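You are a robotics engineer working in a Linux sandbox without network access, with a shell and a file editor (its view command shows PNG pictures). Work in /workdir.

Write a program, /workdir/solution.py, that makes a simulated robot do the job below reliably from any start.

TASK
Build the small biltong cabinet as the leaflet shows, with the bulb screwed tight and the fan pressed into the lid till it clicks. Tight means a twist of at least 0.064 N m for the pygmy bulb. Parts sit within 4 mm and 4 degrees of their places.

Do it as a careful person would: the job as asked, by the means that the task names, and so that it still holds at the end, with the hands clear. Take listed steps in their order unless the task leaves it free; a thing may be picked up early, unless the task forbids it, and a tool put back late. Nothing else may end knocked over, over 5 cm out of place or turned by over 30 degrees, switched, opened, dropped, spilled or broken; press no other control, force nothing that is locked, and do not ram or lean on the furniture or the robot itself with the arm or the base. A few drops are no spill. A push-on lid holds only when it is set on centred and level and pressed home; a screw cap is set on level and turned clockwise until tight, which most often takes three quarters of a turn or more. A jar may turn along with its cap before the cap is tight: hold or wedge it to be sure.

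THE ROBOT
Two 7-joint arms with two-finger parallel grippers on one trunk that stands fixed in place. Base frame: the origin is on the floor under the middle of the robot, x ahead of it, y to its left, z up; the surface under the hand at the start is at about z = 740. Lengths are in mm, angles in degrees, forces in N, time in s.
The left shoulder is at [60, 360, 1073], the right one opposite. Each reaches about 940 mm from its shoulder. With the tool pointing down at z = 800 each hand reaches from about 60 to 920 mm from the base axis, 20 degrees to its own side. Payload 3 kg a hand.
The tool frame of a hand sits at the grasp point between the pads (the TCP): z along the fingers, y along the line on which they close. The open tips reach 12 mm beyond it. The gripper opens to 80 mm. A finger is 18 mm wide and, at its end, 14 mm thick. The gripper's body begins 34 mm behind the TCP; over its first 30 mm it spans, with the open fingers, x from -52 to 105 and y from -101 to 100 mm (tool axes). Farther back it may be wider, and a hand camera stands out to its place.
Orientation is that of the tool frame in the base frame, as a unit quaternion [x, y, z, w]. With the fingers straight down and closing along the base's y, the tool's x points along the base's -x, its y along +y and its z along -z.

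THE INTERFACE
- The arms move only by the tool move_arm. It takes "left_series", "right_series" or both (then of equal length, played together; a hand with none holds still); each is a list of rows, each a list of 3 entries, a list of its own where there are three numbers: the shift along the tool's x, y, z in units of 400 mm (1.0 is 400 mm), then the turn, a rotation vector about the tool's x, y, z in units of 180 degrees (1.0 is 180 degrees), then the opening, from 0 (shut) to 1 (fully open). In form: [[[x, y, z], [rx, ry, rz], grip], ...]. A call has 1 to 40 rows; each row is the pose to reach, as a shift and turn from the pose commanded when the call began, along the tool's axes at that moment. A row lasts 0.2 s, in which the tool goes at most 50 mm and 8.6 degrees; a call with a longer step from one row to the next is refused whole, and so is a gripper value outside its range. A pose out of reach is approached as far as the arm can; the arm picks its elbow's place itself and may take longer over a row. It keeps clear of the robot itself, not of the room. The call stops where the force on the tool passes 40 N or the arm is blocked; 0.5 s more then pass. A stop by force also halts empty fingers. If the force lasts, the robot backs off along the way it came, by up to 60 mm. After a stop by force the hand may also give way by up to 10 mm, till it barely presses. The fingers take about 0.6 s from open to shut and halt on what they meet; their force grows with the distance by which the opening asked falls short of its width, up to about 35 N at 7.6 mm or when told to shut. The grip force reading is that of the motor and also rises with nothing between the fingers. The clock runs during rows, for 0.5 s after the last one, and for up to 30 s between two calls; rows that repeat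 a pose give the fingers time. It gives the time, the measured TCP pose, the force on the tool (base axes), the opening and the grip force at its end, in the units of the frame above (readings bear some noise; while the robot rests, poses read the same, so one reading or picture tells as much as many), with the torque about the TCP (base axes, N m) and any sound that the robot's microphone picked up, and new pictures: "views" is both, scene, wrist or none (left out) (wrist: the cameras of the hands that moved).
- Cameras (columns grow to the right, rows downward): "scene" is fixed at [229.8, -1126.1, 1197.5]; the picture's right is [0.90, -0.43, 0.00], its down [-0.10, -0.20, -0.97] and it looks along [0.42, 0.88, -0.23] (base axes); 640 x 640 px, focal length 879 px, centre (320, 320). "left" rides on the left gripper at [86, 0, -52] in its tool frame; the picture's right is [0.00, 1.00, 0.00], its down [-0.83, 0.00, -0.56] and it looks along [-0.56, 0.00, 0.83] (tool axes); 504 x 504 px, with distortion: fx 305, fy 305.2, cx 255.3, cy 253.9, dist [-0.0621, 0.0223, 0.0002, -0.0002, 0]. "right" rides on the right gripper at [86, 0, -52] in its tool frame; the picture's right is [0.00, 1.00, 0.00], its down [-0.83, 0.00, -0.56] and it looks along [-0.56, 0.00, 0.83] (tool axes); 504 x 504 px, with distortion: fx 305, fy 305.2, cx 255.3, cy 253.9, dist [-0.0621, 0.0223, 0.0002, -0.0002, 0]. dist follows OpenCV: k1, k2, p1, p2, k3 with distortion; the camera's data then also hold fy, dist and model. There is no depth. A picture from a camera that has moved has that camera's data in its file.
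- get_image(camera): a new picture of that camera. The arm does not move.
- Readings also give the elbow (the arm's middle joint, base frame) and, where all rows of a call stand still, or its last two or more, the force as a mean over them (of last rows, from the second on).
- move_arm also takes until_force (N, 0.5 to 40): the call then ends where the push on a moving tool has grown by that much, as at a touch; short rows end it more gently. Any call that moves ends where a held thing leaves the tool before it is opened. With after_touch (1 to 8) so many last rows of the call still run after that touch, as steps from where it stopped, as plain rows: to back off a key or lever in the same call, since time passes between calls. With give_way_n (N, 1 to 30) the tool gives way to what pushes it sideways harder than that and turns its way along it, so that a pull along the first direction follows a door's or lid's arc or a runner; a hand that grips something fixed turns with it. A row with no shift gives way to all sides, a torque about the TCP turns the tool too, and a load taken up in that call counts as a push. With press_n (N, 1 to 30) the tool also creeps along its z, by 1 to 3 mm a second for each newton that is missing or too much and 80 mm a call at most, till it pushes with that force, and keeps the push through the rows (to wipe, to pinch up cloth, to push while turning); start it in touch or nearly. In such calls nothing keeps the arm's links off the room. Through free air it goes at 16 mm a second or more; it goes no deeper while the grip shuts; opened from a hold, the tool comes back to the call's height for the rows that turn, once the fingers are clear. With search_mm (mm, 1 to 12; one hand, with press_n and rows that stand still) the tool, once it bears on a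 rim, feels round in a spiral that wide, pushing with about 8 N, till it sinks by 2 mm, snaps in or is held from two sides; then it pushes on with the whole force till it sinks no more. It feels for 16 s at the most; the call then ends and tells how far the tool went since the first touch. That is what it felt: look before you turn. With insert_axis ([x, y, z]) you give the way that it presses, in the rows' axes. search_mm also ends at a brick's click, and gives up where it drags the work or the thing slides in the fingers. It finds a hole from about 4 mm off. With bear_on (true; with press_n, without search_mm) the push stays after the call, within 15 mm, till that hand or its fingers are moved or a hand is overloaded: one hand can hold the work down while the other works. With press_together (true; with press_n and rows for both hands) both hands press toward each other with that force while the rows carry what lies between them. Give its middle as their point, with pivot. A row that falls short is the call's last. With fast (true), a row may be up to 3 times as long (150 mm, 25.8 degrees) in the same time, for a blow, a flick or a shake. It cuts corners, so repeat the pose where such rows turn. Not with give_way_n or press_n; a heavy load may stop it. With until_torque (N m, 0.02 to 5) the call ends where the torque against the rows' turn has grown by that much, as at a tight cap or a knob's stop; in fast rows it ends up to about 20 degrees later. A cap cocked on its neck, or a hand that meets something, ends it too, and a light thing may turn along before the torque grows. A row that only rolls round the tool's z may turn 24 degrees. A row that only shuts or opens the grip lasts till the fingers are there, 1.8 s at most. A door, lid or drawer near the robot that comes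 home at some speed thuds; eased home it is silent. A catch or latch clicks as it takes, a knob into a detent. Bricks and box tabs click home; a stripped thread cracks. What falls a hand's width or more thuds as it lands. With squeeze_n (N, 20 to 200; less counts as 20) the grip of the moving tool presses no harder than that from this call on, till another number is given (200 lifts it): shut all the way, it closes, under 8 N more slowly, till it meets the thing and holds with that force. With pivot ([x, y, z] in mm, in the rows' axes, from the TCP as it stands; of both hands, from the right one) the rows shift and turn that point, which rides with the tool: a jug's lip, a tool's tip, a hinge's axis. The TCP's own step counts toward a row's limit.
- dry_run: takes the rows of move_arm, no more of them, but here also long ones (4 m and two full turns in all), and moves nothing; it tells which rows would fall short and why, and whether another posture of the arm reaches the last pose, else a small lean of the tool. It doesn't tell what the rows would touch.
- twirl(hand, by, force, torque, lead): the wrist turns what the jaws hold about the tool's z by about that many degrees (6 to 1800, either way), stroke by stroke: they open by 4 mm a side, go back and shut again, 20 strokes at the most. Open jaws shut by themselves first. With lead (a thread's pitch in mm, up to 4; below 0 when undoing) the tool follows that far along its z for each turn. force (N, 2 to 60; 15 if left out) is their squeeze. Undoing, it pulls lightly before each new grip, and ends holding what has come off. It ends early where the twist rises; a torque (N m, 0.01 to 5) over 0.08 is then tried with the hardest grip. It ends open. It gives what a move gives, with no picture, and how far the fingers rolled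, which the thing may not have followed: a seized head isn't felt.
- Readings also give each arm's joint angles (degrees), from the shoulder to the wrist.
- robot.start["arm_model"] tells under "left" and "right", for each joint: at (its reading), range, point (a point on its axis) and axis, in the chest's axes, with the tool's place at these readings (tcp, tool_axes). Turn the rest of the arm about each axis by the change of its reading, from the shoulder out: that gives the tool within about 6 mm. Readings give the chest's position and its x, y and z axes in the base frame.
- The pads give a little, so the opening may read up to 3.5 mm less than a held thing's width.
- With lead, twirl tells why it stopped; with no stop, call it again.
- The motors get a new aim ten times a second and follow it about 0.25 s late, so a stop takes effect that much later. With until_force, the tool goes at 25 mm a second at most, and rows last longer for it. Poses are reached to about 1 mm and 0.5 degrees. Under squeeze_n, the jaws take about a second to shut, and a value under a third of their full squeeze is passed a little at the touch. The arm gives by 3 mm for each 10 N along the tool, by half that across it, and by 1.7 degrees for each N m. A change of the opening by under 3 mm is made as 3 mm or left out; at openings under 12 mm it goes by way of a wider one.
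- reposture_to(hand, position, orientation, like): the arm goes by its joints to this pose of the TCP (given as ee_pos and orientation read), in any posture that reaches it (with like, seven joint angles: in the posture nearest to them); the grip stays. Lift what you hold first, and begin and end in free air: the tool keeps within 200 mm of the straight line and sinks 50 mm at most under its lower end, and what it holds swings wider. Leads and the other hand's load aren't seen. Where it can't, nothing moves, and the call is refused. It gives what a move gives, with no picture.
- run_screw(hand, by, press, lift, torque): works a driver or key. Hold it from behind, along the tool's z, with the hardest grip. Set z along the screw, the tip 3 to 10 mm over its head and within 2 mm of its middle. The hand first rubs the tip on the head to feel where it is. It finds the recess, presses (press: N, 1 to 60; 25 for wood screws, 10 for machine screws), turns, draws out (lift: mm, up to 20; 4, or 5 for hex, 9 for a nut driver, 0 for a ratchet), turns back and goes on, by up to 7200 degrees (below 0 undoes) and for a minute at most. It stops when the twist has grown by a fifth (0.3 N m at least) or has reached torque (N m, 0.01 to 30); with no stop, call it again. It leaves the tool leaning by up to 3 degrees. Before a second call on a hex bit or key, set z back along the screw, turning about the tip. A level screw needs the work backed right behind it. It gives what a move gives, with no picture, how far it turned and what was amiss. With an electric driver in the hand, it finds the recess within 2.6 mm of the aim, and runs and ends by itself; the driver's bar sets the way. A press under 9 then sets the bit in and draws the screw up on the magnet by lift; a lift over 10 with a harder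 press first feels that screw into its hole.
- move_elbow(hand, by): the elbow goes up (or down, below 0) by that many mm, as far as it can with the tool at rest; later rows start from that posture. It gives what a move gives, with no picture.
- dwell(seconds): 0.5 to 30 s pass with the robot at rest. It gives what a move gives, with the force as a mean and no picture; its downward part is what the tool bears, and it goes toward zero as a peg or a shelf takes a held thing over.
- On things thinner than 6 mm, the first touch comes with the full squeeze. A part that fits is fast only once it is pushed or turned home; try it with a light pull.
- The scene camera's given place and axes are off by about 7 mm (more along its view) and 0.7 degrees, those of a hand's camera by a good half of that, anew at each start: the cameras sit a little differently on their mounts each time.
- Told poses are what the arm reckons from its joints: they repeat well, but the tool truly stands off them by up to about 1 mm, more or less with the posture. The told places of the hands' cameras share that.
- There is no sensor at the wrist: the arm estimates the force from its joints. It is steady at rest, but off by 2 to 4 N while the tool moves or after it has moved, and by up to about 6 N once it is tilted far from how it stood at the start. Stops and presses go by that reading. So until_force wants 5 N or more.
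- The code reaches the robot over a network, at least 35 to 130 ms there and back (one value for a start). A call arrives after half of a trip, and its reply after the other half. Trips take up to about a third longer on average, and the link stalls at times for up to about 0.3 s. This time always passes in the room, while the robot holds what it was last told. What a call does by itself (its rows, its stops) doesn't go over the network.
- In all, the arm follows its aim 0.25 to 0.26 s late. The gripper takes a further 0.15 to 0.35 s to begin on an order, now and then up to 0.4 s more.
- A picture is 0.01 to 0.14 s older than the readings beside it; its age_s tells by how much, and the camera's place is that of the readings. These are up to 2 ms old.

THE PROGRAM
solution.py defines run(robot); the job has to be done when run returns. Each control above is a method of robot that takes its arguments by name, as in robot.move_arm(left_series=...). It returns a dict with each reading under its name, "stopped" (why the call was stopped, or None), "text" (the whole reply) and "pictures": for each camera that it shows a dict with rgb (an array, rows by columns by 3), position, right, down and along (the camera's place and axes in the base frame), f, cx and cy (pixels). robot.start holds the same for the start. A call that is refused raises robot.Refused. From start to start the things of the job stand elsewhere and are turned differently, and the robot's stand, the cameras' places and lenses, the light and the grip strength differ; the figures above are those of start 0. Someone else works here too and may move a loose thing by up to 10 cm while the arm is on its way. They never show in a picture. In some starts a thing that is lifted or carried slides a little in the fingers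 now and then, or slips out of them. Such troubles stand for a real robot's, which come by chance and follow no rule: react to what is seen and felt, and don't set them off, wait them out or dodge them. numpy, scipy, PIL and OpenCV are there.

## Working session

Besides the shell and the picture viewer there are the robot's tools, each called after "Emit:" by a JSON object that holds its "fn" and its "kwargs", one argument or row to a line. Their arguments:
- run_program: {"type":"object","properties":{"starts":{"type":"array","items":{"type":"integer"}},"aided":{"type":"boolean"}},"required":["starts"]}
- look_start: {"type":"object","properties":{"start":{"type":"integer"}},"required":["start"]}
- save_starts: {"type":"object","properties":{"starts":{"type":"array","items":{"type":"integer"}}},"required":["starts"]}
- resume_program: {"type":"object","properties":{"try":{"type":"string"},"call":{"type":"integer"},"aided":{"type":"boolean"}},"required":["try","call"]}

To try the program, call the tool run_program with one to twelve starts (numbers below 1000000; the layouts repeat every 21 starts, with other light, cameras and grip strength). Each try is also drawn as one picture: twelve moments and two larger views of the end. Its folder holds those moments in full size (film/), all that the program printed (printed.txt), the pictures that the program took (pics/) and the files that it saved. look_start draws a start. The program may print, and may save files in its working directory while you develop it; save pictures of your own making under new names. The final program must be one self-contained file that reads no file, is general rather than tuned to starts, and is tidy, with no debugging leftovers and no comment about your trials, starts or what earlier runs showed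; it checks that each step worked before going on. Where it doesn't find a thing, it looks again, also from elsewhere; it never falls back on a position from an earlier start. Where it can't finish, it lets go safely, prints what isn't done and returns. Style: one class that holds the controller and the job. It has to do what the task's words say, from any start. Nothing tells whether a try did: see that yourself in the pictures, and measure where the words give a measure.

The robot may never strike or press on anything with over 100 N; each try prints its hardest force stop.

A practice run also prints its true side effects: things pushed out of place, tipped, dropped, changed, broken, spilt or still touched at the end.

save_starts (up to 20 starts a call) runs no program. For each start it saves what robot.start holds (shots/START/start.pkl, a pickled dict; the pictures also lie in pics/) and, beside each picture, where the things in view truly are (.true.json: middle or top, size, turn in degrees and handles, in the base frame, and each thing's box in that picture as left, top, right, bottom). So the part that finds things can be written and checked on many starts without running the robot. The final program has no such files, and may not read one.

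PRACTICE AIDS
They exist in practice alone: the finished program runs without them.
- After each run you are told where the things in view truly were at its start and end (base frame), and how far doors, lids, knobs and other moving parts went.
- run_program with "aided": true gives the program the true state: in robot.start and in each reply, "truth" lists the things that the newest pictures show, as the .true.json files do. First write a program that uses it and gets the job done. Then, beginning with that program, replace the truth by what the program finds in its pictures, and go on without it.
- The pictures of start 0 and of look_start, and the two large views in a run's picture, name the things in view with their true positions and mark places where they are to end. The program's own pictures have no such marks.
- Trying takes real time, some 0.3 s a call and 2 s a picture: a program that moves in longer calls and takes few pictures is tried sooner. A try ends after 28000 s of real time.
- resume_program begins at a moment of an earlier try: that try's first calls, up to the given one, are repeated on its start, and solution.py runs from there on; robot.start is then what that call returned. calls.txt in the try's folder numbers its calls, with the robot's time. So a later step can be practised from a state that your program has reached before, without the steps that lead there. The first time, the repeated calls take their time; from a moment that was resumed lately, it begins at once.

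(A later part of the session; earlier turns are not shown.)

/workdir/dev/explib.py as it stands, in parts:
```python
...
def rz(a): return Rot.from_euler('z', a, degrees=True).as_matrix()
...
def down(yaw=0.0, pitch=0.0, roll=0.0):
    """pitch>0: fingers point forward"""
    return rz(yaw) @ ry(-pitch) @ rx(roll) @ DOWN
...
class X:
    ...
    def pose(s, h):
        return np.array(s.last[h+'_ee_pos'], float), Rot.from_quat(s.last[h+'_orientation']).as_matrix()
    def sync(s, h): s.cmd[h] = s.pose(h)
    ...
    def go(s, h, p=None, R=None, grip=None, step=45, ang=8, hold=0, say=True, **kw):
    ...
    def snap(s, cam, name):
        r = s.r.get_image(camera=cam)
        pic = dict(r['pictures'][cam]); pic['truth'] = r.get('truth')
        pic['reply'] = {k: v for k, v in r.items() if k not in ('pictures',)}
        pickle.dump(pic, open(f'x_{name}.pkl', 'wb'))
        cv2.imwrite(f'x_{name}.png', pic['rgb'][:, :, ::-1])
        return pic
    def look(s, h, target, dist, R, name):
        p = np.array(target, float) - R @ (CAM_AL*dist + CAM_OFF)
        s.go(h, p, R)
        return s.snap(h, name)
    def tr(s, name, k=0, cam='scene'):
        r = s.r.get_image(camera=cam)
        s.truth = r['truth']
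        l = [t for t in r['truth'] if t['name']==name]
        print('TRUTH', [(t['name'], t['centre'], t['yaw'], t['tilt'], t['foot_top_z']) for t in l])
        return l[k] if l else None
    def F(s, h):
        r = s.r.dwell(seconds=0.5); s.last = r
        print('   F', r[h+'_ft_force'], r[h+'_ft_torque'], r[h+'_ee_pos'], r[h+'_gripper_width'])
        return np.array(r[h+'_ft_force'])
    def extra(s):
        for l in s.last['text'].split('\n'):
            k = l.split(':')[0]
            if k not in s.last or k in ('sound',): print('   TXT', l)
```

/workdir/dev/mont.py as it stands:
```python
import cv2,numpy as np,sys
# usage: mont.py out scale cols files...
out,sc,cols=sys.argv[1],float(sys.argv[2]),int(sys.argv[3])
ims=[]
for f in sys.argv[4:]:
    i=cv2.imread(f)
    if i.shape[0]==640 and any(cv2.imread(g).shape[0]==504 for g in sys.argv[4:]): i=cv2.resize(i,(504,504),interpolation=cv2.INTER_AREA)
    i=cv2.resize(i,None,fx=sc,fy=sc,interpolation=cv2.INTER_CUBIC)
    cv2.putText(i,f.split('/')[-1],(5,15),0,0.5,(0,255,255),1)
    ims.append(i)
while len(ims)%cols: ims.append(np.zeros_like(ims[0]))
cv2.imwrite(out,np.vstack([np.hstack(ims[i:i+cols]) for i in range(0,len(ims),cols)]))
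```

Emit:
{"fn": "run_program", "kwargs": {
  "starts": [0],
  "aided": true
}}

```text
start 0: the program ran to its end; ended at 109 s after 86 calls; force stops 0; side effects: bb bulb is still touched; picture: runs/004_start0/film.png
truly, at the start (base frame, mm): cabinet base middle [822.0, 193.0, 768.0], turned -79.0 degrees; grooved post middle [738.0, 417.0, 843.0], turned -90.0 degrees; grooved post middle [738.0, 353.0, 843.0], turned -90.0 degrees; grooved post middle [802.0, 417.0, 843.0], turned -90.0 degrees; grooved post middle [802.0, 353.0, 843.0], turned -90.0 degrees; clear wide panel middle [810.0, 555.0, 832.0], turned -90.0 degrees; notched end panel middle [690.0, 555.0, 832.0], turned -90.0 degrees; clear wide panel middle [870.0, 555.0, 832.0], turned -90.0 degrees; notched end panel middle [750.0, 555.0, 832.0], turned -90.0 degrees; hanging rod middle [660.0, -150.0, 764.0], turned -90.0 degrees; hanging rod middle [694.0, -150.0, 764.0], turned -90.0 degrees; hanging rod middle [730.0, -150.0, 764.0], turned -90.0 degrees; slotted drip shield middle [867.0, 5.0, 778.0], turned -105.0 degrees; cabinet lid middle [883.0, -187.0, 756.0], turned -95.0 degrees; pygmy bulb middle [670.0, 15.0, 771.0], turned -90.0 degrees; blue fan middle [746.0, -2.0, 756.0], turned -81.0 degrees
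truly, at the end (base frame, mm): cabinet base middle [887.0, 180.0, 768.0], turned -82.0 degrees; grooved post middle [738.0, 417.0, 843.0], turned -90.0 degrees; grooved post middle [738.0, 353.0, 843.0], turned -90.0 degrees; grooved post middle [802.0, 417.0, 843.0], turned -90.0 degrees; grooved post middle [802.0, 353.0, 843.0], turned -90.0 degrees; clear wide panel middle [810.0, 555.0, 832.0], turned -90.0 degrees; notched end panel middle [690.0, 555.0, 832.0], turned -90.0 degrees; clear wide panel middle [870.0, 555.0, 832.0], turned -90.0 degrees; notched end panel middle [750.0, 555.0, 832.0], turned -90.0 degrees; hanging rod middle [660.0, -150.0, 764.0], turned -90.0 degrees; hanging rod middle [694.0, -150.0, 764.0], turned -90.0 degrees; hanging rod middle [730.0, -150.0, 764.0], turned -90.0 degrees; slotted drip shield middle [867.0, 5.0, 778.0], turned -105.0 degrees; cabinet lid middle [883.0, -187.0, 756.0], turned -95.0 degrees; pygmy bulb middle [611.0, 169.0, 831.0], turned -101.0 degrees; blue fan middle [746.0, -2.0, 756.0], turned -81.0 degrees
[0.38 0.4  0.52] F [-1.0, 0.6, -0.9] T [0.05, -0.16, -0.02] w 79.9 0.1 q [41.4, 63.2, 11.8, 40.5, -20.1, 88.5, -40.1]  
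right t 83.8 at [631.7 132.5 913.5] err [ 0.4 -0.6 -0.2] [0.41 0.03 0.41] F [-0.7, 2.4, -2.0] T [-0.21, -0.13, -0.13] w 79.9 0.0 q [26.2, 49.3, 21.7, 70.4, -18.0, 63.3, -71.5]  
right t 86.9 at [525.4 119.1 996. ] err [ 0.8 -1.6 -0.6] [ 0.25 -0.05  0.27] F [0.9, 2.6, -0.7] T [-0.22, -0.05, -0.18] w 79.9 0.1 q [36.5, 24.9, 10.8, 95.9, -5.1, 59.4, 18.8]  
right t 88.4 at [541.3 100.5 883. ] err [ 0.1 -0.7  0.3] [0.47 0.29 0.31] F [1.6, 0.7, 0.3] T [0.12, 0.0, 0.08] w 79.9 0.0 q [33.0, 28.8, 9.4, 118.8, -13.5, 7.9, 8.0]  
right t 90.7 at [661.   14.4 863.6] err [ 0.1 -0.6 -0.3] [0.23 0.11 0.23] F [0.3, 1.2, -0.4] T [-0.07, -0.01, -0.11] w 79.9 0.1 q [31.3, 41.8, 0.8, 88.0, -0.4, 50.1, 31.9]  
right t 92.6 at [636.   15.1 837.8] err [ 0.3  0.1 -0.9] [0.22 0.34 0.06] F [-1.0, 1.8, -0.1] T [-0.07, -0.38, -0.15] w 79.9 0.1 q [55.8, 39.4, -24.3, 111.4, -21.6, 8.7, 60.4]  
right t 94.6 at [670.2  14.6 849.3] err [ 0.2 -0.4 -0.7] [0.23 0.11 0.23] F [-0.2, 1.1, -1.8] T [-0.01, -0.13, -0.18] w 47.9 0.0 q [29.6, 44.6, 2.3, 85.4, -1.9, 49.9, 32.3]  
right t 97.8 at [670.5  15.2 787.4] err [ 0.5  0.2 -0.6] [0.23 0.   0.23] F [-1.7, 0.3, 1.2] T [0.03, -0.28, 0.0] w 47.9 0.1 q [29.8, 51.2, 2.1, 83.7, -2.1, 45.1, 32.4]  
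right t 100.9 at [670.   15.1 787.5] err [-0.5 -0.1  0.1] [0. 0. 0.] F [-1.2, 0.4, -0.7] T [-0.02, -0.26, -0.08] w 26.3 20.8 q [29.8, 51.1, 2.1, 83.9, -2.1, 45.0, 32.4]  
   F [-1.2, 0.4, -0.7] [-0.02, -0.26, -0.07] [670.0, 15.0, 787.5] 26.3
right t 103.7 at [670.   14.6 799.5] err [ 0.  -0.4 -0.5] [0. 0. 0.] F [-0.3, 2.6, -2.5] T [-0.26, -0.21, -0.15] w 26.3 20.1 q [29.8, 49.7, 2.2, 84.4, -2.0, 45.8, 32.4]  
   F [-0.2, 2.6, -2.5] [-0.24, -0.22, -0.14] [670.1, 14.7, 800.0] 26.3
right t 105.8 at [669.8  14.9 868.6] err [-0.2 -0.1 -1.4] [-0.11  0.11  0.  ] F [-0.3, 2.5, -0.4] T [-0.18, -0.12, -0.03] w 26.3 19.9 q [29.7, 42.8, 2.4, 85.5, -1.8, 51.8, 32.3]  
right t 107.3 at [610.3 170.4 870. ] err [0.3 0.4 0. ] [-0.11 -0.11 -0.  ] F [-0.5, 1.2, -1.1] T [-0.09, -0.22, 0.01] w 25.9 19.8 q [41.6, 53.1, 3.6, 66.9, -3.3, 60.0, 45.2]  
right t 108.2 at [610.6 169.6 848.1] err [ 0.6 -0.4  0.1] [0. 0. 0.] F [-0.1, 1.4, 0.1] T [-0.17, -0.16, -0.03] w 25.9 20.5 q [41.5, 54.8, 3.6, 67.1, -3.3, 58.0, 45.1]  
TRUTH [('pygmy bulb', [611.0, 169.0, 832.0], -101.0, 0, [804.0, 859.0])]
TRUTH [('cabinet base', [887.0, 180.0, 768.0], -82.0, 0, [740.0, 797.0])]
```

```bash
cd /workdir/runs/004_start0; head -32 printed.txt | cut -c1-230; python3 ../../dev/mont.py /tmp/m0.png 1.0 4 x_b3.png x_s3.png x_bulb0.png x_bulb1.png x_bulb2.png x_bulb3.png x_bulb4.png x_bulb5.png
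```

```text
import numpy as np, 
/workdir/runs/004_start0
TRUTH [('cabinet base', [822.0, 193.0, 768.0], -79.0, 0, [740.0, 797.0])]
right t 2.1 at [ 449.7 -350.5 1050.4] err [-0.3 -0.5  0.4] [0.11 0.   0.  ] F [-0.6, 2.1, -1.2] T [-0.14, -0.06, -0.05] w 79.9 0.1 q [10.3, -26.7, -8.5, 148.7, -4.4, 57.8, 5.0]  
left t 5.2 at [ 549.5  400.9 1079.7] err [-0.5  0.9 -0.3] [ 0.11  0.11 -0.  ] F [-0.7, -2.3, 1.0] T [0.15, -0.1, 0.05] w 79.9 0.0 q [-33.0, -11.1, 27.0, 128.5, 5.5, 61.7, -9.1]  
left t 7.2 at [ 761.6  193.7 1000.5] err [-0.4  0.7  0.5] [-0.01  0.11  0.14] F [0.6, -2.6, 2.7] T [0.13, 0.14, 0.03] w 79.9 0.0 q [-7.8, 38.3, 29.1, 78.1, -18.9, 68.5, 34.2]  
left t 9.4 at [822.1 193.3 860.2] err [0.1 0.3 0.2] [-0.01  0.11  0.02] F [-0.4, -1.3, 1.5] T [-0.03, -0.05, -0.03] w 56.2 0.1 q [-1.5, 61.4, 24.9, 57.6, -23.9, 65.5, 32.4]  
left t 12.5 at [822.  193.6 796.4] err [0.  0.6 0.4] [-0.01  0.11  0.02] F [-0.3, -0.3, 5.0] T [-0.06, -0.09, 0.0] w 56.2 0.0 q [-0.3, 67.5, 23.0, 55.5, -24.3, 61.1, 32.2]  
TRUTH [('cabinet base', [887.0, 180.0, 768.0], -82.0, 0, [740.0, 797.0])]
left t 13.6 at [822.6 193.4 858.8] err [ 0.6  0.4 -1.2] [ 0.   -0.    0.14] F [-0.7, -1.5, 0.1] T [0.11, -0.16, 0.04] w 56.2 0.0 q [-1.1, 61.3, 24.1, 57.7, -23.3, 65.1, 29.3]  
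left t 14.7 at [848.4 187.6 859.3] err [-38.6   7.6  -0.7] [-0.11 -0.01  0.14] F [0.8, -1.6, 0.9] T [0.16, 0.1, 0.04] w 56.2 0.1 q [5.8, 75.8, 22.2, 29.1, -22.1, 77.2, 24.8]  
left t 15.5 at [848.7 187.6 858.8] err [-38.3   7.6  62.8] [ 0.01 -0.11  0.14] F [0.5, -2.4, 1.6] T [0.17, 0.11, 0.0] w 56.2 0.0 q [5.9, 76.0, 22.2, 28.7, -22.0, 77.2, 24.8]  
TRUTH [('cabinet base', [887.0, 180.0, 768.0], -82.0, 0, [740.0, 797.0])]
left t 17.6 at [848.9 188.2 858.8] err [0.2 0.6 0. ] [-0.01  0.11  0.01] F [1.5, -2.1, 1.7] T [0.24, 0.21, 0.13] w 0.0 26.9 q [6.4, 77.1, 22.0, 26.6, -21.9, 78.1, 24.4]  
   F [1.5, -2.2, 1.5] [0.24, 0.2, 0.13] [848.9, 188.1, 858.7] 0.0
left t 20.3 at [848.4 187.3 856.7] err [-38.6   7.3  40.7] [ 0.   -0.    0.15] F [-0.3, -2.7, 3.0] T [0.27, 0.16, -0.01] w 0.0 26.8 q [6.6, 75.5, 19.3, 29.4, -19.2, 76.6, 24.4]  
   F [-0.2, -2.6, 3.1] [0.24, 0.17, 0.0] [848.5, 187.2, 856.7] 0.0
left t 24.9 at [610.  171.  815.8] err [ 0.   1.  -0.2] [ 0.11 -0.46 -0.34] F [-0.5, -1.8, 2.7] T [0.16, 0.07, -0.06] w 0.0 27.2 q [0.0, 30.5, 18.3, 119.8, -17.9, 31.9, 30.9]  
   F [-0.8, -2.0, 2.0] [0.13, 0.06, -0.04] [610.1, 170.9, 816.0] 0.0
left t 28.0 at [610.1 170.7 795.2] err [0.1 0.7 0.2] [ 0.11 -0.34 -0.34] F [-0.1, -2.0, 1.4] T [0.18, -0.02, 0.14] w 0.0 26.9 q [1.0, 33.2, 17.1, 119.1, -19.0, 30.0, 31.7]  
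   F [-0.1, -2.0, 1.5] [0.17, -0.02, 0.14] [610.2, 170.7, 795.2] 0.0
left t 30.9 at [610.2 170.7 795.2] err [0.2 0.7 0.2] [ 0.11 -0.34 -0.34] F [-0.2, -2.0, 1.4] T [0.18, -0.03, 0.15] w 56.2 0.0 q [1.0, 33.2, 17.1, 119.1, -19.0, 30.0, 31.7]  
left t 31.9 at [610.6 171.3 880. ] err [0.6 1.3 0. ] [ 0.11 -0.34 -0.34] F [-1.1, -2.3, 0.4] T [0.32, -0.09, 0.0] w 79.9 0.0 q [-2.0, 22.7, 21.2, 120.5, -13.2, 38.7, 27.7]  
left t 33.3 at [646.3 170.4 856.7] err [-0.3  0.4  0.1] [-0.   -0.34 -0.  ] F [-0.8, -1.7, 3.5] T [0.2, -0.27, -0.09] w 79.9 0.1 q [-0.2, 46.4, 20.9, 82.2, -6.1, 82.2, 20.7]  
left t 34.5 at [641.1 171.2 936.2] err [ 0.1  1.2 -0.2] [-0.14 -0.2  -0.08] F [0.3, -3.8, 0.5] T [0.33, 0.04, -0.1] w 79.9 0.0 q [-2.4, 39.6, 23.8, 82.1, -5.0, 89.3, 21.4]  
left t 35.9 at [567.8 170.8 913.5] err [ 0.4  0.8 -0.2] [-0.11 -0.46 -0.  ] F [-0.7, -2.8, 0.8] T [0.16, -0.11, 0.07] w 79.9 0.0 q [-4.6, 13.1, 25.0, 128.8, -8.8, 39.3, 26.7]  
left t 38.2 at [589.5 133.5 913.4] err [ 0.8  0.4 -0.3] [ 0.2   0.11 -0.1 ] F [-0.1, -0.2, 1.2] T [-0.1, 0.04, -0.03] w 79.9 0.0 q [7.1, 17.5, 16.4, 121.2, -7.4, 42.4, 88.2]  
left t 42.0 at [589.2 207.4 913.9] err [0.5 0.5 0.2] [-0.06 -0.1  -0.26] F [0.1, -3.8, 2.0] T [0.23, 0.17, 0.05] w 79.9 0.0 q [-16.9, 15.8, 33.1, 126.5, -13.1, 40.9, -35.0]  
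left t 43.8 at [610.6 176.2 920.6] err [0.6 0.9 0.6] [-0.05 -0.16 -0.02] F [-0.7, -1.0, 3.9] T [0.01, 0.0, -0.04] w 79.9 0.1 q [-8.1, 22.6, 32.0, 114.4, -31.4, 56.4, -47.6]  
left t 49.1 at [610.  165.8 920.1] err [0.  1.1 0.1] [-0.19 -0.22  0.19] F [0.2, -1.5, 3.3] T [0.16, 0.01, -0.04] w 79.9 0.0 q [1.7, 16.6, 15.6, 123.0, 16.7, 37.5, 93.7]  
left t 52.3 at [511.8 170.5 996.5] err [ 0.4  0.5 -0.1] [-0.23  0.   -0.23] F [-0.7, -3.4, 1.5] T [0.34, 0.02, 0.09] w 79.9 0.1 q [1.7, -4.7, 20.9, 135.6, 2.5, 48.7, 20.7]  
left t 55.4 at [610.7 269.6 996.6] err [0.7 1.  0. ] [ 0.  -0.  -0.4] F [-0.9, -2.3, 2.1] T [0.3, -0.14, 0.02] w 79.9 0.1 q [-4.6, 6.7, 14.2, 121.9, -2.1, 51.6, -79.6]  
```

View /tmp/m0.png

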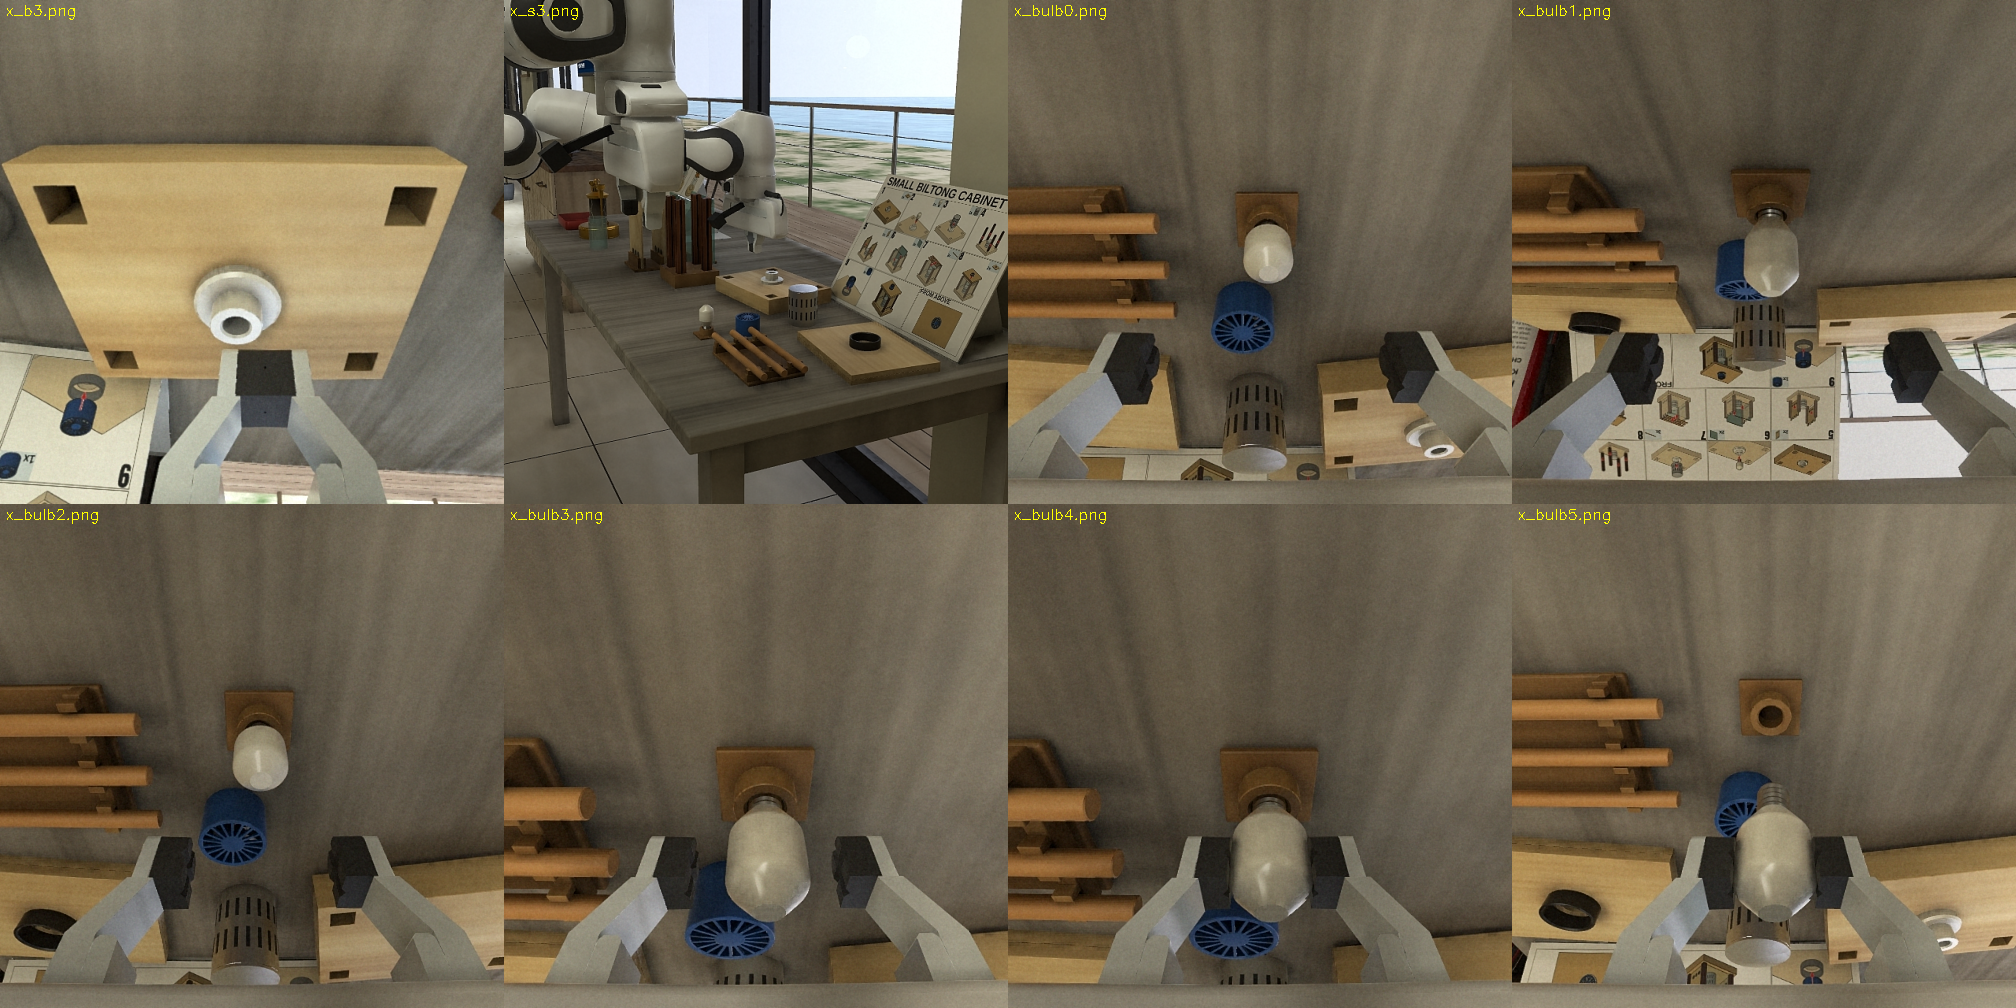

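```bash
cd /workdir; cat >> dev/explib.py <<'E'
    def fine(s, h, p, R, tol=0.25, n=5):
        for k in range(n):
            s.sync(h); pm, Rm = s.pose(h)
            e = np.array(p)-pm; a = np.degrees(Rot.from_matrix(R@Rm.T).magnitude())
            print('   fine', e.round(2), round(a,2))
            if np.abs(e).max() < tol and a < 0.2: break
            s.go(h, p, R, say=False)
        s.sync(h)
    def rel(s, h, d, **kw):
        s.sync(h)
        return s.go(h, s.cmd[h][0]+np.array(d,float), **kw)
SH = {'left': np.array([60,360,1073.]), 'right': np.array([60,-360,1073.])}
def stretch(h, p, R):
    c = np.array(p,float) - 207*R[:,2] - SH[h]; a = c@R[:,2]
    return np.hypot(a, np.linalg.norm(c-a*R[:,2])-88)
def radial(h,p): return np.degrees(np.arctan2(p[1]-SH[h][1], p[0]-SH[h][0]))
def lean(h, p, yaw, lim=700, mx=50):
    for t in range(0,mx+1):
        if stretch(h,p,down(yaw,t))<lim: return t
    return mx
E
cat > dev/e3.py <<'E'
def run(robot):
    x = X(robot)
    b = x.tr('cabinet base'); c = np.array(b['centre']); yaw = b['yaw']+90
    x.go('right', [450,-350,1050], down(0))
    x.go('left', [550,400,1080], down(0))
    x.go('left', [c[0]-60,c[1],1000], down(0))
    for k in range(3):
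        ry_ = radial('left', c); t = lean('left',[c[0],c[1],797],ry_); R = down(ry_,t); print('pitch',t)
        x.go('left', [c[0],c[1],860], R, grip=0.7)
        x.go('left', [c[0],c[1],797], R, step=20, until_force=10)
        b = x.tr('cabinet base', cam='left'); c2 = np.array(b['centre']); yaw = b['yaw']+90
        if np.linalg.norm(c2-c) < 2: break
        x.go('left', [c[0],c[1],860]); c = c2
    x.go('left', grip=0, hold=3); x.extra()
    x.F('left')
    x.go('left', [c[0],c[1],816], step=5, hold=3); x.F('left')
    x.snap('left','b3'); x.snap('scene','s3'); x.tr('cabinet base')
    R = rz(-yaw)@R
    x.go('left', [610,170,816], R, step=20, ang=3); x.F('left'); x.tr('cabinet base')
    x.go('left', [610,170,796], R, step=5, hold=2); x.F('left')
    x.go('left', grip=0.7, hold=2)
    x.go('left', [610,170,880], grip=1)
    x.tr('cabinet base')
    B = [610,170,775]
    for i,(d,yw,p,r) in enumerate([(170,0,-30,0),(250,0,-30,0),(230,0,0,0),(230,60,0,0),(230,-60,0,0),(230,-90,-15,0),(230,90,-15,0),(330,0,0,0),(330,-90,0,0),(200,0,-20,20),(200,0,-20,-20)]):
        x.look('left', B, d, down(yw,p,r), f'cl{i}')
    x.fine('left',[610,170,950],down(0))
    for d in ([0.5,0,0],[0.5,0,0],[-0.5,0,0],[0,0.5,0],[0,0.5,0],[0,-0.5,0],[0,0,0.5],[0,0,-0.5],[0.2,0.2,0]):
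        x.rel('left', d)
    x.go('left', [450,450,1050], down(0))
    x.go('right', [500,0,1050], down(0))
    for i,(d,yw,p,r) in enumerate([(170,30,-20,0),(250,30,-20,0),(230,0,0,0),(230,60,0,0),(230,-30,0,0),(230,90,-15,0),(230,120,0,0),(330,30,0,0),(230,45,25,0)]):
        x.look('right', B, d, down(yw,p,r), f'cr{i}')
    x.go('right', [670,15,850], down(0), grip=0.6)
    x.go('right', [670,15,786], down(0), step=20, until_force=10)
    x.go('right', grip=0, hold=5, squeeze_n=20); x.extra(); x.F('right')
    x.go('right', [670,15,800], step=3); x.F('right')
    x.go('right', [670,15,870])
    c = x.tr('cabinet base')['centre']
    x.go('right', [c[0],c[1],870])
    x.snap('right','bulb6')
    x.fine('right', [c[0],c[1],848], down(0))
    x.snap('right','bulb7'); x.tr('pygmy bulb'); x.tr('cabinet base')
E
cat dev/explib.py dev/e3.py > solution.py
```

```text
(no output)
```

Emit:
{"fn": "run_program", "kwargs": {
  "starts": [0],
  "aided": true
}}

```text
start 0: the program ran to its end; ended at 116 s after 96 calls; force stops 1, the hardest at 40 N; side effects: bb bulb is still touched; picture: runs/005_start0/film.png
truly, at the start (base frame, mm): cabinet base middle [822.0, 193.0, 768.0], turned -79.0 degrees; grooved post middle [738.0, 417.0, 843.0], turned -90.0 degrees; grooved post middle [738.0, 353.0, 843.0], turned -90.0 degrees; grooved post middle [802.0, 417.0, 843.0], turned -90.0 degrees; grooved post middle [802.0, 353.0, 843.0], turned -90.0 degrees; clear wide panel middle [810.0, 555.0, 832.0], turned -90.0 degrees; notched end panel middle [690.0, 555.0, 832.0], turned -90.0 degrees; clear wide panel middle [870.0, 555.0, 832.0], turned -90.0 degrees; notched end panel middle [750.0, 555.0, 832.0], turned -90.0 degrees; hanging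 rod middle [660.0, -150.0, 764.0], turned -90.0 degrees; hanging rod middle [694.0, -150.0, 764.0], turned -90.0 degrees; hanging rod middle [730.0, -150.0, 764.0], turned -90.0 degrees; slotted drip shield middle [867.0, 5.0, 778.0], turned -105.0 degrees; cabinet lid middle [883.0, -187.0, 756.0], turned -95.0 degrees; pygmy bulb middle [670.0, 15.0, 771.0], turned -90.0 degrees; blue fan middle [746.0, -2.0, 756.0], turned -81.0 degrees
truly, at the end (base frame, mm): cabinet base middle [611.0, 170.0, 768.0], turned -95.0 degrees; grooved post middle [738.0, 417.0, 843.0], turned -90.0 degrees; grooved post middle [738.0, 353.0, 843.0], turned -90.0 degrees; grooved post middle [802.0, 417.0, 843.0], turned -90.0 degrees; grooved post middle [802.0, 353.0, 843.0], turned -90.0 degrees; clear wide panel middle [810.0, 555.0, 832.0], turned -90.0 degrees; notched end panel middle [690.0, 555.0, 832.0], turned -90.0 degrees; clear wide panel middle [870.0, 555.0, 832.0], turned -90.0 degrees; notched end panel middle [750.0, 555.0, 832.0], turned -90.0 degrees; hanging rod middle [660.0, -150.0, 764.0], turned -90.0 degrees; hanging rod middle [694.0, -150.0, 764.0], turned -90.0 degrees; hanging rod middle [730.0, -150.0, 764.0], turned -90.0 degrees; slotted drip shield middle [867.0, 5.0, 778.0], turned -105.0 degrees; cabinet lid middle [883.0, -187.0, 756.0], turned -95.0 degrees; pygmy bulb middle [610.0, 170.0, 834.0], turned -90.0 degrees; blue fan middle [746.0, -2.0, 756.0], turned -81.0 degrees
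-0.08] w 79.9 0.0 q [31.0, 41.7, 15.8, 82.0, -12.4, 58.0, -10.8]  
right t 84.7 at [573.9 192.3 913.7] err [0.8 1.  0. ] [ 0.03  0.11 -0.38] F [-0.6, 0.2, -1.5] T [0.04, -0.2, -0.08] w 79.9 0.2 q [46.7, 47.3, 0.5, 70.4, -0.3, 62.3, 77.5]  
right t 88.7 at [610.1 165.7 919.6] err [ 0.1  1.  -0.4] [0.06 0.01 0.08] F [-1.7, 0.9, -0.3] T [-0.14, -0.18, -0.22] w 79.9 0.1 q [41.9, 64.3, 11.8, 38.3, -20.5, 89.6, -39.7]  
right t 90.4 at [632.1 133.6 914.2] err [0.8 0.5 0.5] [ 0.18 -0.37 -0.1 ] F [0.6, 1.2, -0.4] T [-0.13, -0.12, -0.06] w 79.9 0.1 q [26.4, 49.5, 21.7, 70.1, -18.5, 63.4, -70.6]  
right t 93.5 at [525.9 121.3 996.1] err [ 1.3  0.6 -0.5] [-0.05 -0.25 -0.34] F [0.1, 1.6, -1.1] T [-0.09, -0.05, -0.08] w 79.9 0.1 q [36.7, 25.2, 10.8, 95.4, -5.6, 59.7, 19.8]  
right t 95.0 at [541.  102.1 882.7] err [-0.2  0.9  0. ] [-0.12 -0.32  0.12] F [-0.6, 2.9, -1.8] T [-0.03, -0.25, -0.14] w 79.9 0.1 q [34.4, 28.9, 8.0, 118.4, -15.4, 8.2, 10.2]  
right t 97.1 at [670.3  15.7 850.3] err [0.3 0.7 0.3] [ 0.11 -0.11 -0.23] F [-2.8, 2.3, -0.6] T [-0.08, -0.39, -0.22] w 47.9 0.1 q [30.8, 44.7, 1.0, 85.2, -0.9, 50.1, 32.3]  
right t 100.3 at [670.7  15.6 786.2] err [0.7 0.6 0.2] [ 0.11 -0.23 -0.11] F [-1.7, 0.3, -0.7] T [0.04, -0.25, -0.05] w 47.9 0.1 q [30.8, 51.3, 0.9, 83.7, -1.0, 44.7, 32.3]  
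right t 103.3 at [670.5  15.4 785.9] err [-0.2 -0.2 -0.3] [0. 0. 0.] F [-1.8, 0.2, -1.1] T [0.09, -0.21, -0.1] w 26.6 17.0 q [30.9, 51.3, 0.9, 83.7, -1.1, 44.8, 32.3]  
   F [-1.8, 0.2, -1.0] [0.09, -0.21, -0.11] [670.4, 15.4, 785.9] 26.6
right t 106.0 at [670.   15.2 799.9] err [ 0.   0.2 -0.1] [0. 0. 0.] F [-1.0, 1.9, -2.1] T [-0.14, -0.24, -0.11] w 26.6 17.4 q [30.8, 49.7, 1.0, 84.4, -1.0, 45.7, 32.3]  
   F [-1.0, 1.9, -2.1] [-0.14, -0.23, -0.1] [670.0, 15.3, 799.9] 26.6
right t 108.0 at [670.5  14.8 869.5] err [ 0.5 -0.2 -0.5] [-0.11  0.11 -0.  ] F [0.7, 1.0, -1.6] T [-0.01, -0.01, -0.11] w 26.6 21.6 q [30.7, 42.7, 1.1, 85.5, -1.0, 51.6, 32.2]  
TRUTH [('cabinet base', [611.0, 170.0, 768.0], -95.0, 0, [740.0, 797.0])]
right t 110.3 at [611.7 168.9 870.1] err [ 0.7 -1.1  0.1] [0. 0. 0.] F [0.7, 2.4, -0.5] T [-0.24, 0.11, -0.29] w 26.6 20.3 q [42.2, 52.9, 2.5, 67.2, -2.4, 59.7, 45.0]  
   fine [ -0.7   1.1 -22.1] 0.28
   fine [-0.3 -0.5 -1.6] 0.26
   fine [ 1.1 -0.7  2.3] 0.43
   fine [-0.3 -0.2 -0.6] 0.28
   fine [0.1 0.6 0.6] 0.54
TRUTH [('pygmy bulb', [610.0, 170.0, 834.0], -90.0, 0, [806.0, 862.0])]
TRUTH [('cabinet base', [611.0, 170.0, 768.0], -95.0, 0, [740.0, 797.0])]
```

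```bash
cd /workdir/runs/005_start0; head -60 printed.txt | cut -c1-215; python3 ../../dev/mont.py /tmp/m0.png 1.0 4 x_b3.png x_s3.png x_bulb6.png x_bulb7.png
```

```text
TRUTH [('cabinet base', [822.0, 193.0, 768.0], -79.0, 0, [740.0, 797.0])]
right t 2.7 at [ 450.5 -349.5 1049.9] err [ 0.5  0.5 -0.1] [0. 0. 0.] F [-0.4, 2.4, -0.5] T [-0.22, -0.03, -0.03] w 79.9 0.0 q [10.3, -26.5, -8.4, 148.6, -4.5, 57.8, 5.2]  
left t 5.1 at [ 550.5  399.3 1079.8] err [ 0.5 -0.7 -0.2] [0.23 0.23 0.11] F [-0.5, -1.6, 0.4] T [0.09, -0.04, -0.01] w 79.9 0.0 q [-33.0, -10.9, 27.3, 128.2, 5.3, 61.9, -8.6]  
left t 7.1 at [762.2 193.2 999.8] err [ 0.2  0.2 -0.2] [0.23 0.23 0.11] F [-0.9, -2.8, -0.8] T [0.08, -0.03, 0.06] w 79.9 0.1 q [-8.0, 38.8, 29.7, 77.5, -19.7, 69.0, 23.5]  
pitch 0
left t 8.5 at [821.7 192.7 861.6] err [-0.3 -0.3  1.6] [ 0.22 -0.14 -0.15] F [-2.2, -4.1, 1.7] T [0.35, -0.23, 0.04] w 56.2 0.0 q [-2.6, 61.8, 27.2, 57.6, -26.3, 65.8, 9.9]  
left t 11.6 at [821.8 192.8 797.1] err [-0.2 -0.2  0.1] [ 0.23 -0.02 -0.15] F [-0.9, -3.3, 1.6] T [0.18, -0.08, 0.11] w 56.2 0.1 q [-1.3, 67.8, 25.2, 55.7, -26.9, 61.4, 9.9]  
TRUTH [('cabinet base', [822.0, 193.0, 768.0], -79.0, 0, [740.0, 797.0])]
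left t 13.5 at [821.7 192.7 796.6] err [-0.1 -0.1 -0.5] [-0.13 -0.1   0.23] F [-1.4, -2.5, 3.9] T [-0.05, -0.16, 0.1] w 27.4 35.2 q [-1.3, 67.8, 25.1, 55.7, -26.8, 61.3, 10.0]  
   F [-1.4, -2.8, 3.9] [-0.04, -0.16, 0.11] [821.7, 192.7, 796.6] 27.4
left t 16.6 at [822.1 193.6 814.8] err [ 0.1  0.6 -1.2] [0. 0. 0.] F [0.7, -1.4, -5.4] T [0.14, 0.07, 0.14] w 26.6 35.1 q [-1.7, 65.8, 25.4, 56.8, -26.4, 62.3, 9.8]  
   F [0.6, -1.3, -5.2] [0.16, 0.08, 0.13] [822.1, 193.6, 814.8] 26.6
TRUTH [('cabinet base', [823.0, 195.0, 786.0], -84.0, 0, [757.0, 815.0])]
left t 20.9 at [610.3 170.1 816. ] err [0.3 0.1 0. ] [-0.02 -0.11  0.18] F [-0.3, -2.1, -5.3] T [0.09, 0.06, 0.1] w 26.6 34.9 q [-15.0, 34.9, 33.5, 118.4, -32.6, 35.9, 17.6]  
   F [0.4, -1.5, -4.8] [-0.04, 0.12, -0.03] [610.6, 169.9, 815.8] 26.6
TRUTH [('cabinet base', [611.0, 170.0, 787.0], -95.0, 0, [758.0, 816.0])]
left t 23.7 at [610.6 169.9 797. ] err [ 0.6 -0.1  1. ] [-0.   -0.    0.29] F [-2.1, -1.6, -6.1] T [0.23, -0.05, 0.18] w 26.6 35.2 q [-13.7, 37.2, 31.7, 117.6, -34.1, 34.4, 18.6] STOP stopped in row 6 (left hand): t
   F [-1.6, -1.7, -6.8] [0.19, -0.04, 0.13] [610.6, 169.9, 797.1] 26.6
left t 26.4 at [610.6 169.9 797.1] err [0.  0.  0.1] [-0.14 -0.09  0.  ] F [-1.8, -1.8, 0.7] T [0.2, -0.06, 0.09] w 55.4 0.0 q [-13.7, 37.2, 31.7, 117.6, -34.1, 34.3, 18.5]  
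left t 27.9 at [610.2 170.3 879.8] err [ 0.2  0.3 -0.2] [-0.11  0.02  0.  ] F [-0.4, -1.9, 0.9] T [0.12, -0.04, 0.09] w 79.6 0.1 q [-18.8, 27.1, 38.6, 119.5, -25.3, 41.5, 12.9]  
TRUTH [('cabinet base', [611.0, 170.0, 768.0], -95.0, 0, [740.0, 797.0])]
left t 29.6 at [646.7 169.9 857.6] err [ 0.1 -0.1  1. ] [-0.03  0.02 -0.11] F [-0.1, -2.7, 1.8] T [0.38, -0.05, -0.23] w 79.6 0.0 q [-7.7, 49.5, 31.4, 81.4, -13.6, 83.8, 25.0]  
left t 30.7 at [641.2 170.4 937. ] err [0.2 0.4 0.6] [-0.14 -0.09 -0.08] F [-0.7, -1.4, 0.8] T [0.09, -0.07, -0.12] w 79.6 0.1 q [-10.1, 42.6, 34.8, 81.7, -11.5, 90.4, 25.6]  
left t 32.2 at [567.6 170.3 913.9] err [0.2 0.3 0.2] [-0.11 -0.   -0.23] F [2.3, -2.0, 3.0] T [0.19, 0.3, 0.02] w 79.6 0.0 q [-17.6, 15.2, 38.1, 128.3, -14.4, 40.4, 30.3]  
left t 34.5 at [589.1 133.4 914.1] err [0.4 0.3 0.4] [-0.06  0.1   0.  ] F [0.7, -4.2, 0.6] T [0.32, 0.12, 0.1] w 79.6 0.0 q [-5.7, 19.2, 29.4, 121.0, -13.5, 43.0, 92.4]  
left t 38.2 at [588.9 207.8 914.2] err [0.2 0.9 0.5] [-0.   -0.   -0.26] F [-0.1, -1.4, 1.3] T [0.06, -0.05, 0.01] w 79.6 0.0 q [-30.9, 19.4, 47.3, 126.1, -21.1, 42.5, -29.6]  
left t 39.9 at [610.4 175.7 920.4] err [0.4 0.4 0.4] [-0.14 -0.09  0.07] F [-0.8, -3.2, 1.2] T [0.18, -0.05, -0.01] w 79.6 0.1 q [-20.3, 27.0, 45.7, 113.6, -38.7, 59.9, -43.0]  
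left t 45.2 at [610.3 164.9 920.3] err [0.3 0.2 0.3] [-0.27  0.32 -0.04] F [0.6, -2.5, 3.1] T [0.19, -0.02, -0.14] w 79.6 0.2 q [-10.0, 18.2, 27.5, 122.8, 10.7, 37.4, 97.7]  
left t 48.4 at [511.6 171.  996.6] err [0.2 1.  0. ] [-0.23 -0.   -0.34] F [-1.6, -1.2, 0.1] T [0.24, -0.16, 0.11] w 79.6 0.0 q [-11.5, -5.3, 34.0, 135.5, 4.1, 48.9, 19.3]  
left t 51.5 at [610.2 269.4 996.9] err [0.2 0.8 0.3] [-0.24  0.24 -0.  ] F [0.5, -3.1, 2.3] T [0.24, 0.06, 0.01] w 79.6 0.1 q [-16.7, 7.3, 26.5, 121.7, -3.8, 52.1, -78.1]  
left t 54.6 at [622.3 131.6 884.6] err [0.  0.5 0.3] [ 0.13 -0.14  0.09] F [-0.7, -3.1, 3.2] T [0.25, -0.18, -0.12] w 79.6 0.1 q [11.8, 39.6, 17.0, 88.0, -19.9, 81.7, 31.9]  
left t 56.3 at [622.6 207.8 885.3] err [ 0.3 -1.1  1. ] [-0.13 -0.14 -0.09] F [0.5, -2.0, 4.3] T [0.15, -0.13, -0.01] w 79.6 0.0 q [-16.0, 31.3, 27.5, 107.3, 10.6, 60.5, 6.7]  
   fine [-12.6 -37.8  64.7] 28.19
   fine [-0.6 -1.7  1.1] 0.43
   fine [0.3 0.6 0.1] 0.54
   fine [-0.2 -0.3  0. ] 0.26
   fine [-0.2 -0.3  0. ] 0.26
left t 61.9 at [609.7 169.3 950. ] err [-0.5  0.   0.1] [0. 0. 0.] F [0.1, -3.0, 2.0] T [0.25, 0.04, 0.05] w 79.6 0.1 q [-4.1, 15.4, 24.0, 118.9, -8.3, 47.2, 24.9]  
left t 62.7 at [609.7 169.3 949.9] err [-0.5  0.  -0.1] [0. 0. 0.] F [0.0, -3.0, 1.9] T [0.28, 0.04, 0.03] w 79.6 0.0 q [-4.1, 15.4, 24.0, 118.9, -8.3, 47.2, 24.9]  
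left t 63.5 at [609.7 169.3 949.9] err [0.5 0.  0. ] [0. 0. 0.] F [0.0, -3.1, 1.8] T [0.26, 0.04, 0.04] w 79.6 0.0 q [-4.1, 15.4, 24.0, 118.9, -8.3, 47.2, 24.9]  
left t 64.3 at [610.3 170.3 949.8] err [ 0.6  0.5 -0.1] [0. 0. 0.] F [-1.1, -2.6, 3.2] T [0.18, -0.15, 0.1] w 79.6 0.1 q [-4.2, 15.4, 23.9, 118.9, -8.2, 47.2, 24.7]  
left t 65.1 at [610.2 170.2 949.7] err [-0.1 -0.6 -0.1] [0. 0. 0.] F [-1.1, -2.7, 3.2] T [0.18, -0.14, 0.11] w 79.6 0.1 q [-4.2, 15.4, 23.9, 118.9, -8.2, 47.2, 24.8]  
left t 65.9 at [610.3 170.2 949.8] err [0.1 0.5 0.1] [0. 0. 0.] F [-1.0, -2.6, 3.1] T [0.17, -0.13, 0.1] w 79.6 0.1 q [-4.2, 15.4, 23.9, 118.9, -8.2, 47.2, 24.8]  
left t 66.7 at [610.2 170.6 951.2] err [-0.1  0.4  0.9] [0. 0. 0.] F [-1.2, -3.5, 2.9] T [0.22, -0.11, 0.12] w 79.6 0.0 q [-4.2, 15.3, 24.0, 118.8, -8.2, 47.4, 24.7]  
left t 67.5 at [610.2 170.5 951.1] err [ 0.  -0.1  0.4] [0. 0. 0.] F [-1.1, -3.4, 2.9] T [0.22, -0.1, 0.13] w 79.6 0.0 q [-4.2, 15.3, 24.0, 118.8, -8.2, 47.3, 24.7]  
left t 68.3 at [610.2 170.5 951.1] err [-0.2 -0.2  0. ] [0. 0. 0.] F [-1.2, -3.4, 2.9] T [0.24, -0.09, 0.11] w 79.6 0.1 q [-4.2, 15.3, 24.0, 118.8, -8.2, 47.3, 24.7]  
left t 70.5 at [ 450.9  449.4 1051.7] err [ 0.9 -0.6  1.7] [ 0.11 -0.   -0.11] F [0.1, -2.1, 3.0] T [0.19, 0.13, 0.11] w 79.6 0.0 q [-20.2, -24.7, 7.0, 146.9, 3.3, 57.6, -15.7]  
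right t 73.5 at [ 4.9970e+02 -9.0000e-01  1.0503e+03] err [-0.3 -0.9  0.3] [0. 0. 0.] F [-0.5, 2.4, -1.1] T [-0.14, -0.05, -0.17] w 79.9 0.0 q [25.1, 4.6, 14.5, 116.1, -1.3, 59.4, 40.2]  
right t 75.7 at [605.4 147.9 894.1] err [-23.5 -33.   32.4] [ 0.89 -3.33 -5.37] F [0.2, 1.8, -1.4] T [-0.19, -0.08, -0.13] w 79.9 0.0 q [38.2, 72.8, 13.3, 25.8, -8.0, 98.0, 19.5]  
right t 77.4 at [604.6 148.6 895.3] err [ -7.6 -22.7 -44. ] [ 0.86 -3.32 -4.88] F [0.3, 1.5, -2.1] T [-0.22, -0.02, -0.12] w 79.9 0.0 q [38.3, 72.5, 13.3, 26.2, -8.1, 98.0, 19.2]  
right t 79.2 at [568.5 170.4 913.9] err [1.1 0.4 0.2] [ 0.    0.23 -0.23] F [-0.1, 0.0, -0.3] T [-0.01, -0.07, -0.09] w 79.9 0.1 q [41.9, 43.1, 5.7, 78.1, -4.4, 59.2, 48.6]  
right t 81.5 at [588.9 133.6 913.2] err [ 0.2  0.5 -0.5] [-0.06  0.1   0.26] F [0.6, 2.4, -1.5] T [-0.22, -0.11, -0.08] w 79.9 0.0 q [31.0, 41.7, 15.8, 82.0, -12.4, 58.0, -10.8]  
right t 84.7 at [573.9 192.3 913.7] err [0.8 1.  0. ] [ 0.03  0.11 -0.38] F [-0.6, 0.2, -1.5] T [0.04, -0.2, -0.08] w 79.9 0.2 q [46.7, 47.3, 0.5, 70.4, -0.3, 62.3, 77.5]  
right t 88.7 at [610.1 165.7 919.6] err [ 0.1  1.  -0.4] [0.06 0.01 0.08] F [-1.7, 0.9, -0.3] T [-0.14, -0.18, -0.22] w 79.9 0.1 q [41.9, 64.3, 11.8, 38.3, -20.5, 89.6, -39.7]  
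right t 90.4 at [632.1 133.6 914.2] err [0.8 0.5 0.5] [ 0.18 -0.37 -0.1 ] F [0.6, 1.2, -0.4] T [-0.13, -0.12, -0.06] w 79.9 0.1 q [26.4, 49.5, 21.7, 70.1, -18.5, 63.4, -70.6]  
right t 93.5 at [525.9 121.3 996.1] err [ 1.3  0.6 -0.5] [-0.05 -0.25 -0.34] F [0.1, 1.6, -1.1] T [-0.09, -0.05, -0.08] w 79.9 0.1 q [36.7, 25.2, 10.8, 95.4, -5.6, 59.7, 19.8]  
right t 95.0 at [541.  102.1 882.7] err [-0.2  0.9  0. ] [-0.12 -0.32  0.12] F [-0.6, 2.9, -1.8] T [-0.03, -0.25, -0.14] w 79.9 0.1 q [34.4, 28.9, 8.0, 118.4, -15.4, 8.2, 10.2]  
right t 97.1 at [670.3  15.7 850.3] err [0.3 0.7 0.3] [ 0.11 -0.11 -0.23] F [-2.8, 2.3, -0.6] T [-0.08, -0.39, -0.22] w 47.9 0.1 q [30.8, 44.7, 1.0, 85.2, -0.9, 50.1, 32.3]  
right t 100.3 at [670.7  15.6 786.2] err [0.7 0.6 0.2] [ 0.11 -0.23 -0.11] F [-1.7, 0.3, -0.7] T [0.04, -0.25, -0.05] w 47.9 0.1 q [30.8, 51.3, 0.9, 83.7, -1.0, 44.7, 32.3]  
right t 103.3 at [670.5  15.4 785.9] err [-0.2 -0.2 -0.3] [0. 0. 0.] F [-1.8, 0.2, -1.1] T [0.09, -0.21, -0.1] w 26.6 17.0 q [30.9, 51.3, 0.9, 83.7, -1.1, 44.8, 32.3]  
```

View /tmp/m0.png

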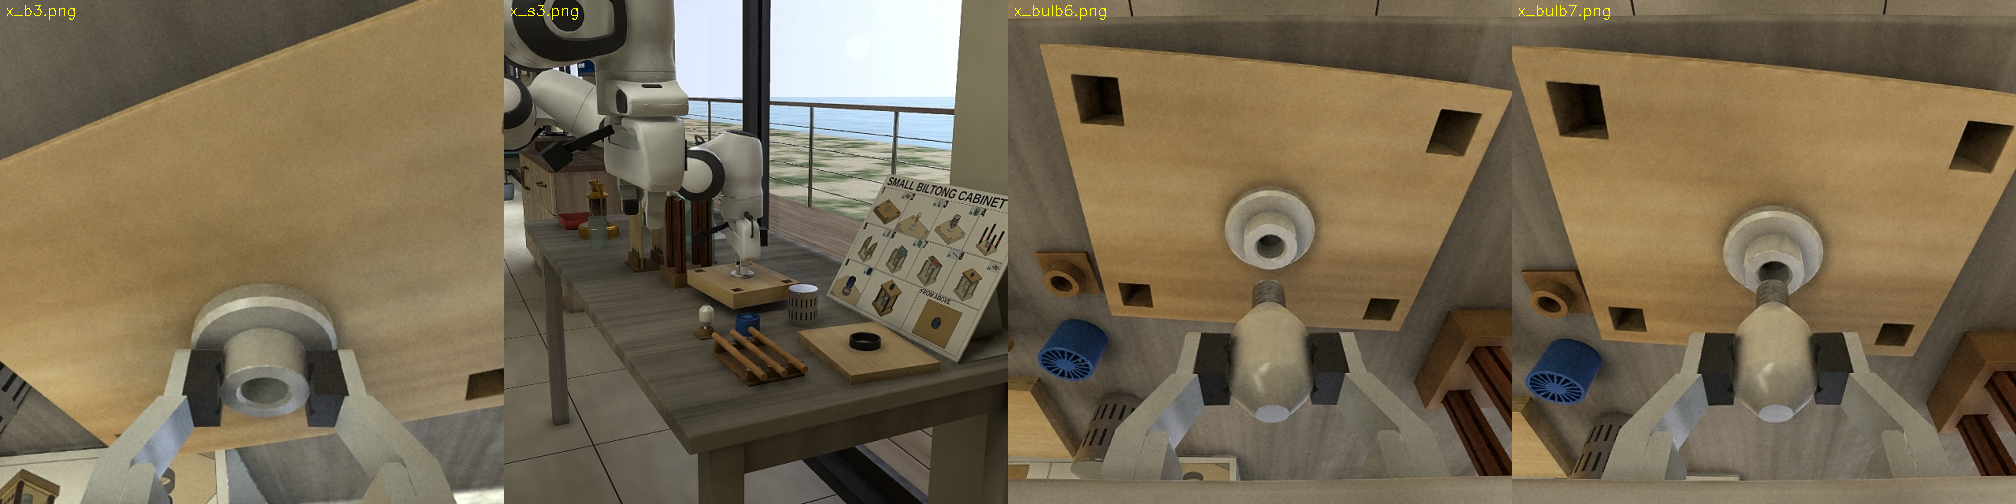

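```bash
cd /workdir; cat > dev/e4.py <<'E'
def run(robot):
    x = X(robot); x.grip['right']=0
    x.F('right')
    x.go('right', [611,170,843], down(0), step=5)
    x.sync('right')
    x.go('right', [611,170,815], down(0), step=1, until_force=6); x.extra()
    x.F('right'); x.tr('pygmy bulb', cam='right')
    x.last = robot.move_arm(right_series=[[[0,0,0],[0,0,0],0]]*3, press_n=6); x.extra(); x.F('right'); x.tr('pygmy bulb', cam='right')
    for k in range(4):
        x.last = robot.twirl(hand='right', by=720, force=15, torque=0.075, lead=2.8); x.extra(); x.F('right'); x.tr('pygmy bulb', cam='right')
        print(x.last['t'], x.last['stopped'], x.last['right_joint angles'])
    x.tr('cabinet base')
E
cat dev/explib.py dev/e4.py > solution.py; tail -3 runs/005_start0/calls.txt; grep STOP runs/005_start0/printed.txt
```

```text
94 115.3 s get_image
95 115.4 s get_image
96 115.5 s get_image
left t 23.7 at [610.6 169.9 797. ] err [ 0.6 -0.1  1. ] [-0.   -0.    0.29] F [-2.1, -1.6, -6.1] T [0.23, -0.05, 0.18] w 26.6 35.2 q [-13.7, 37.2, 31.7, 117.6, -34.1, 34.4, 18.6] STOP stopped in row 6 (left hand): the force on the tool passed its limit at 40 N (the readings are from after the stop); the commanded pose is now the measured one
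```

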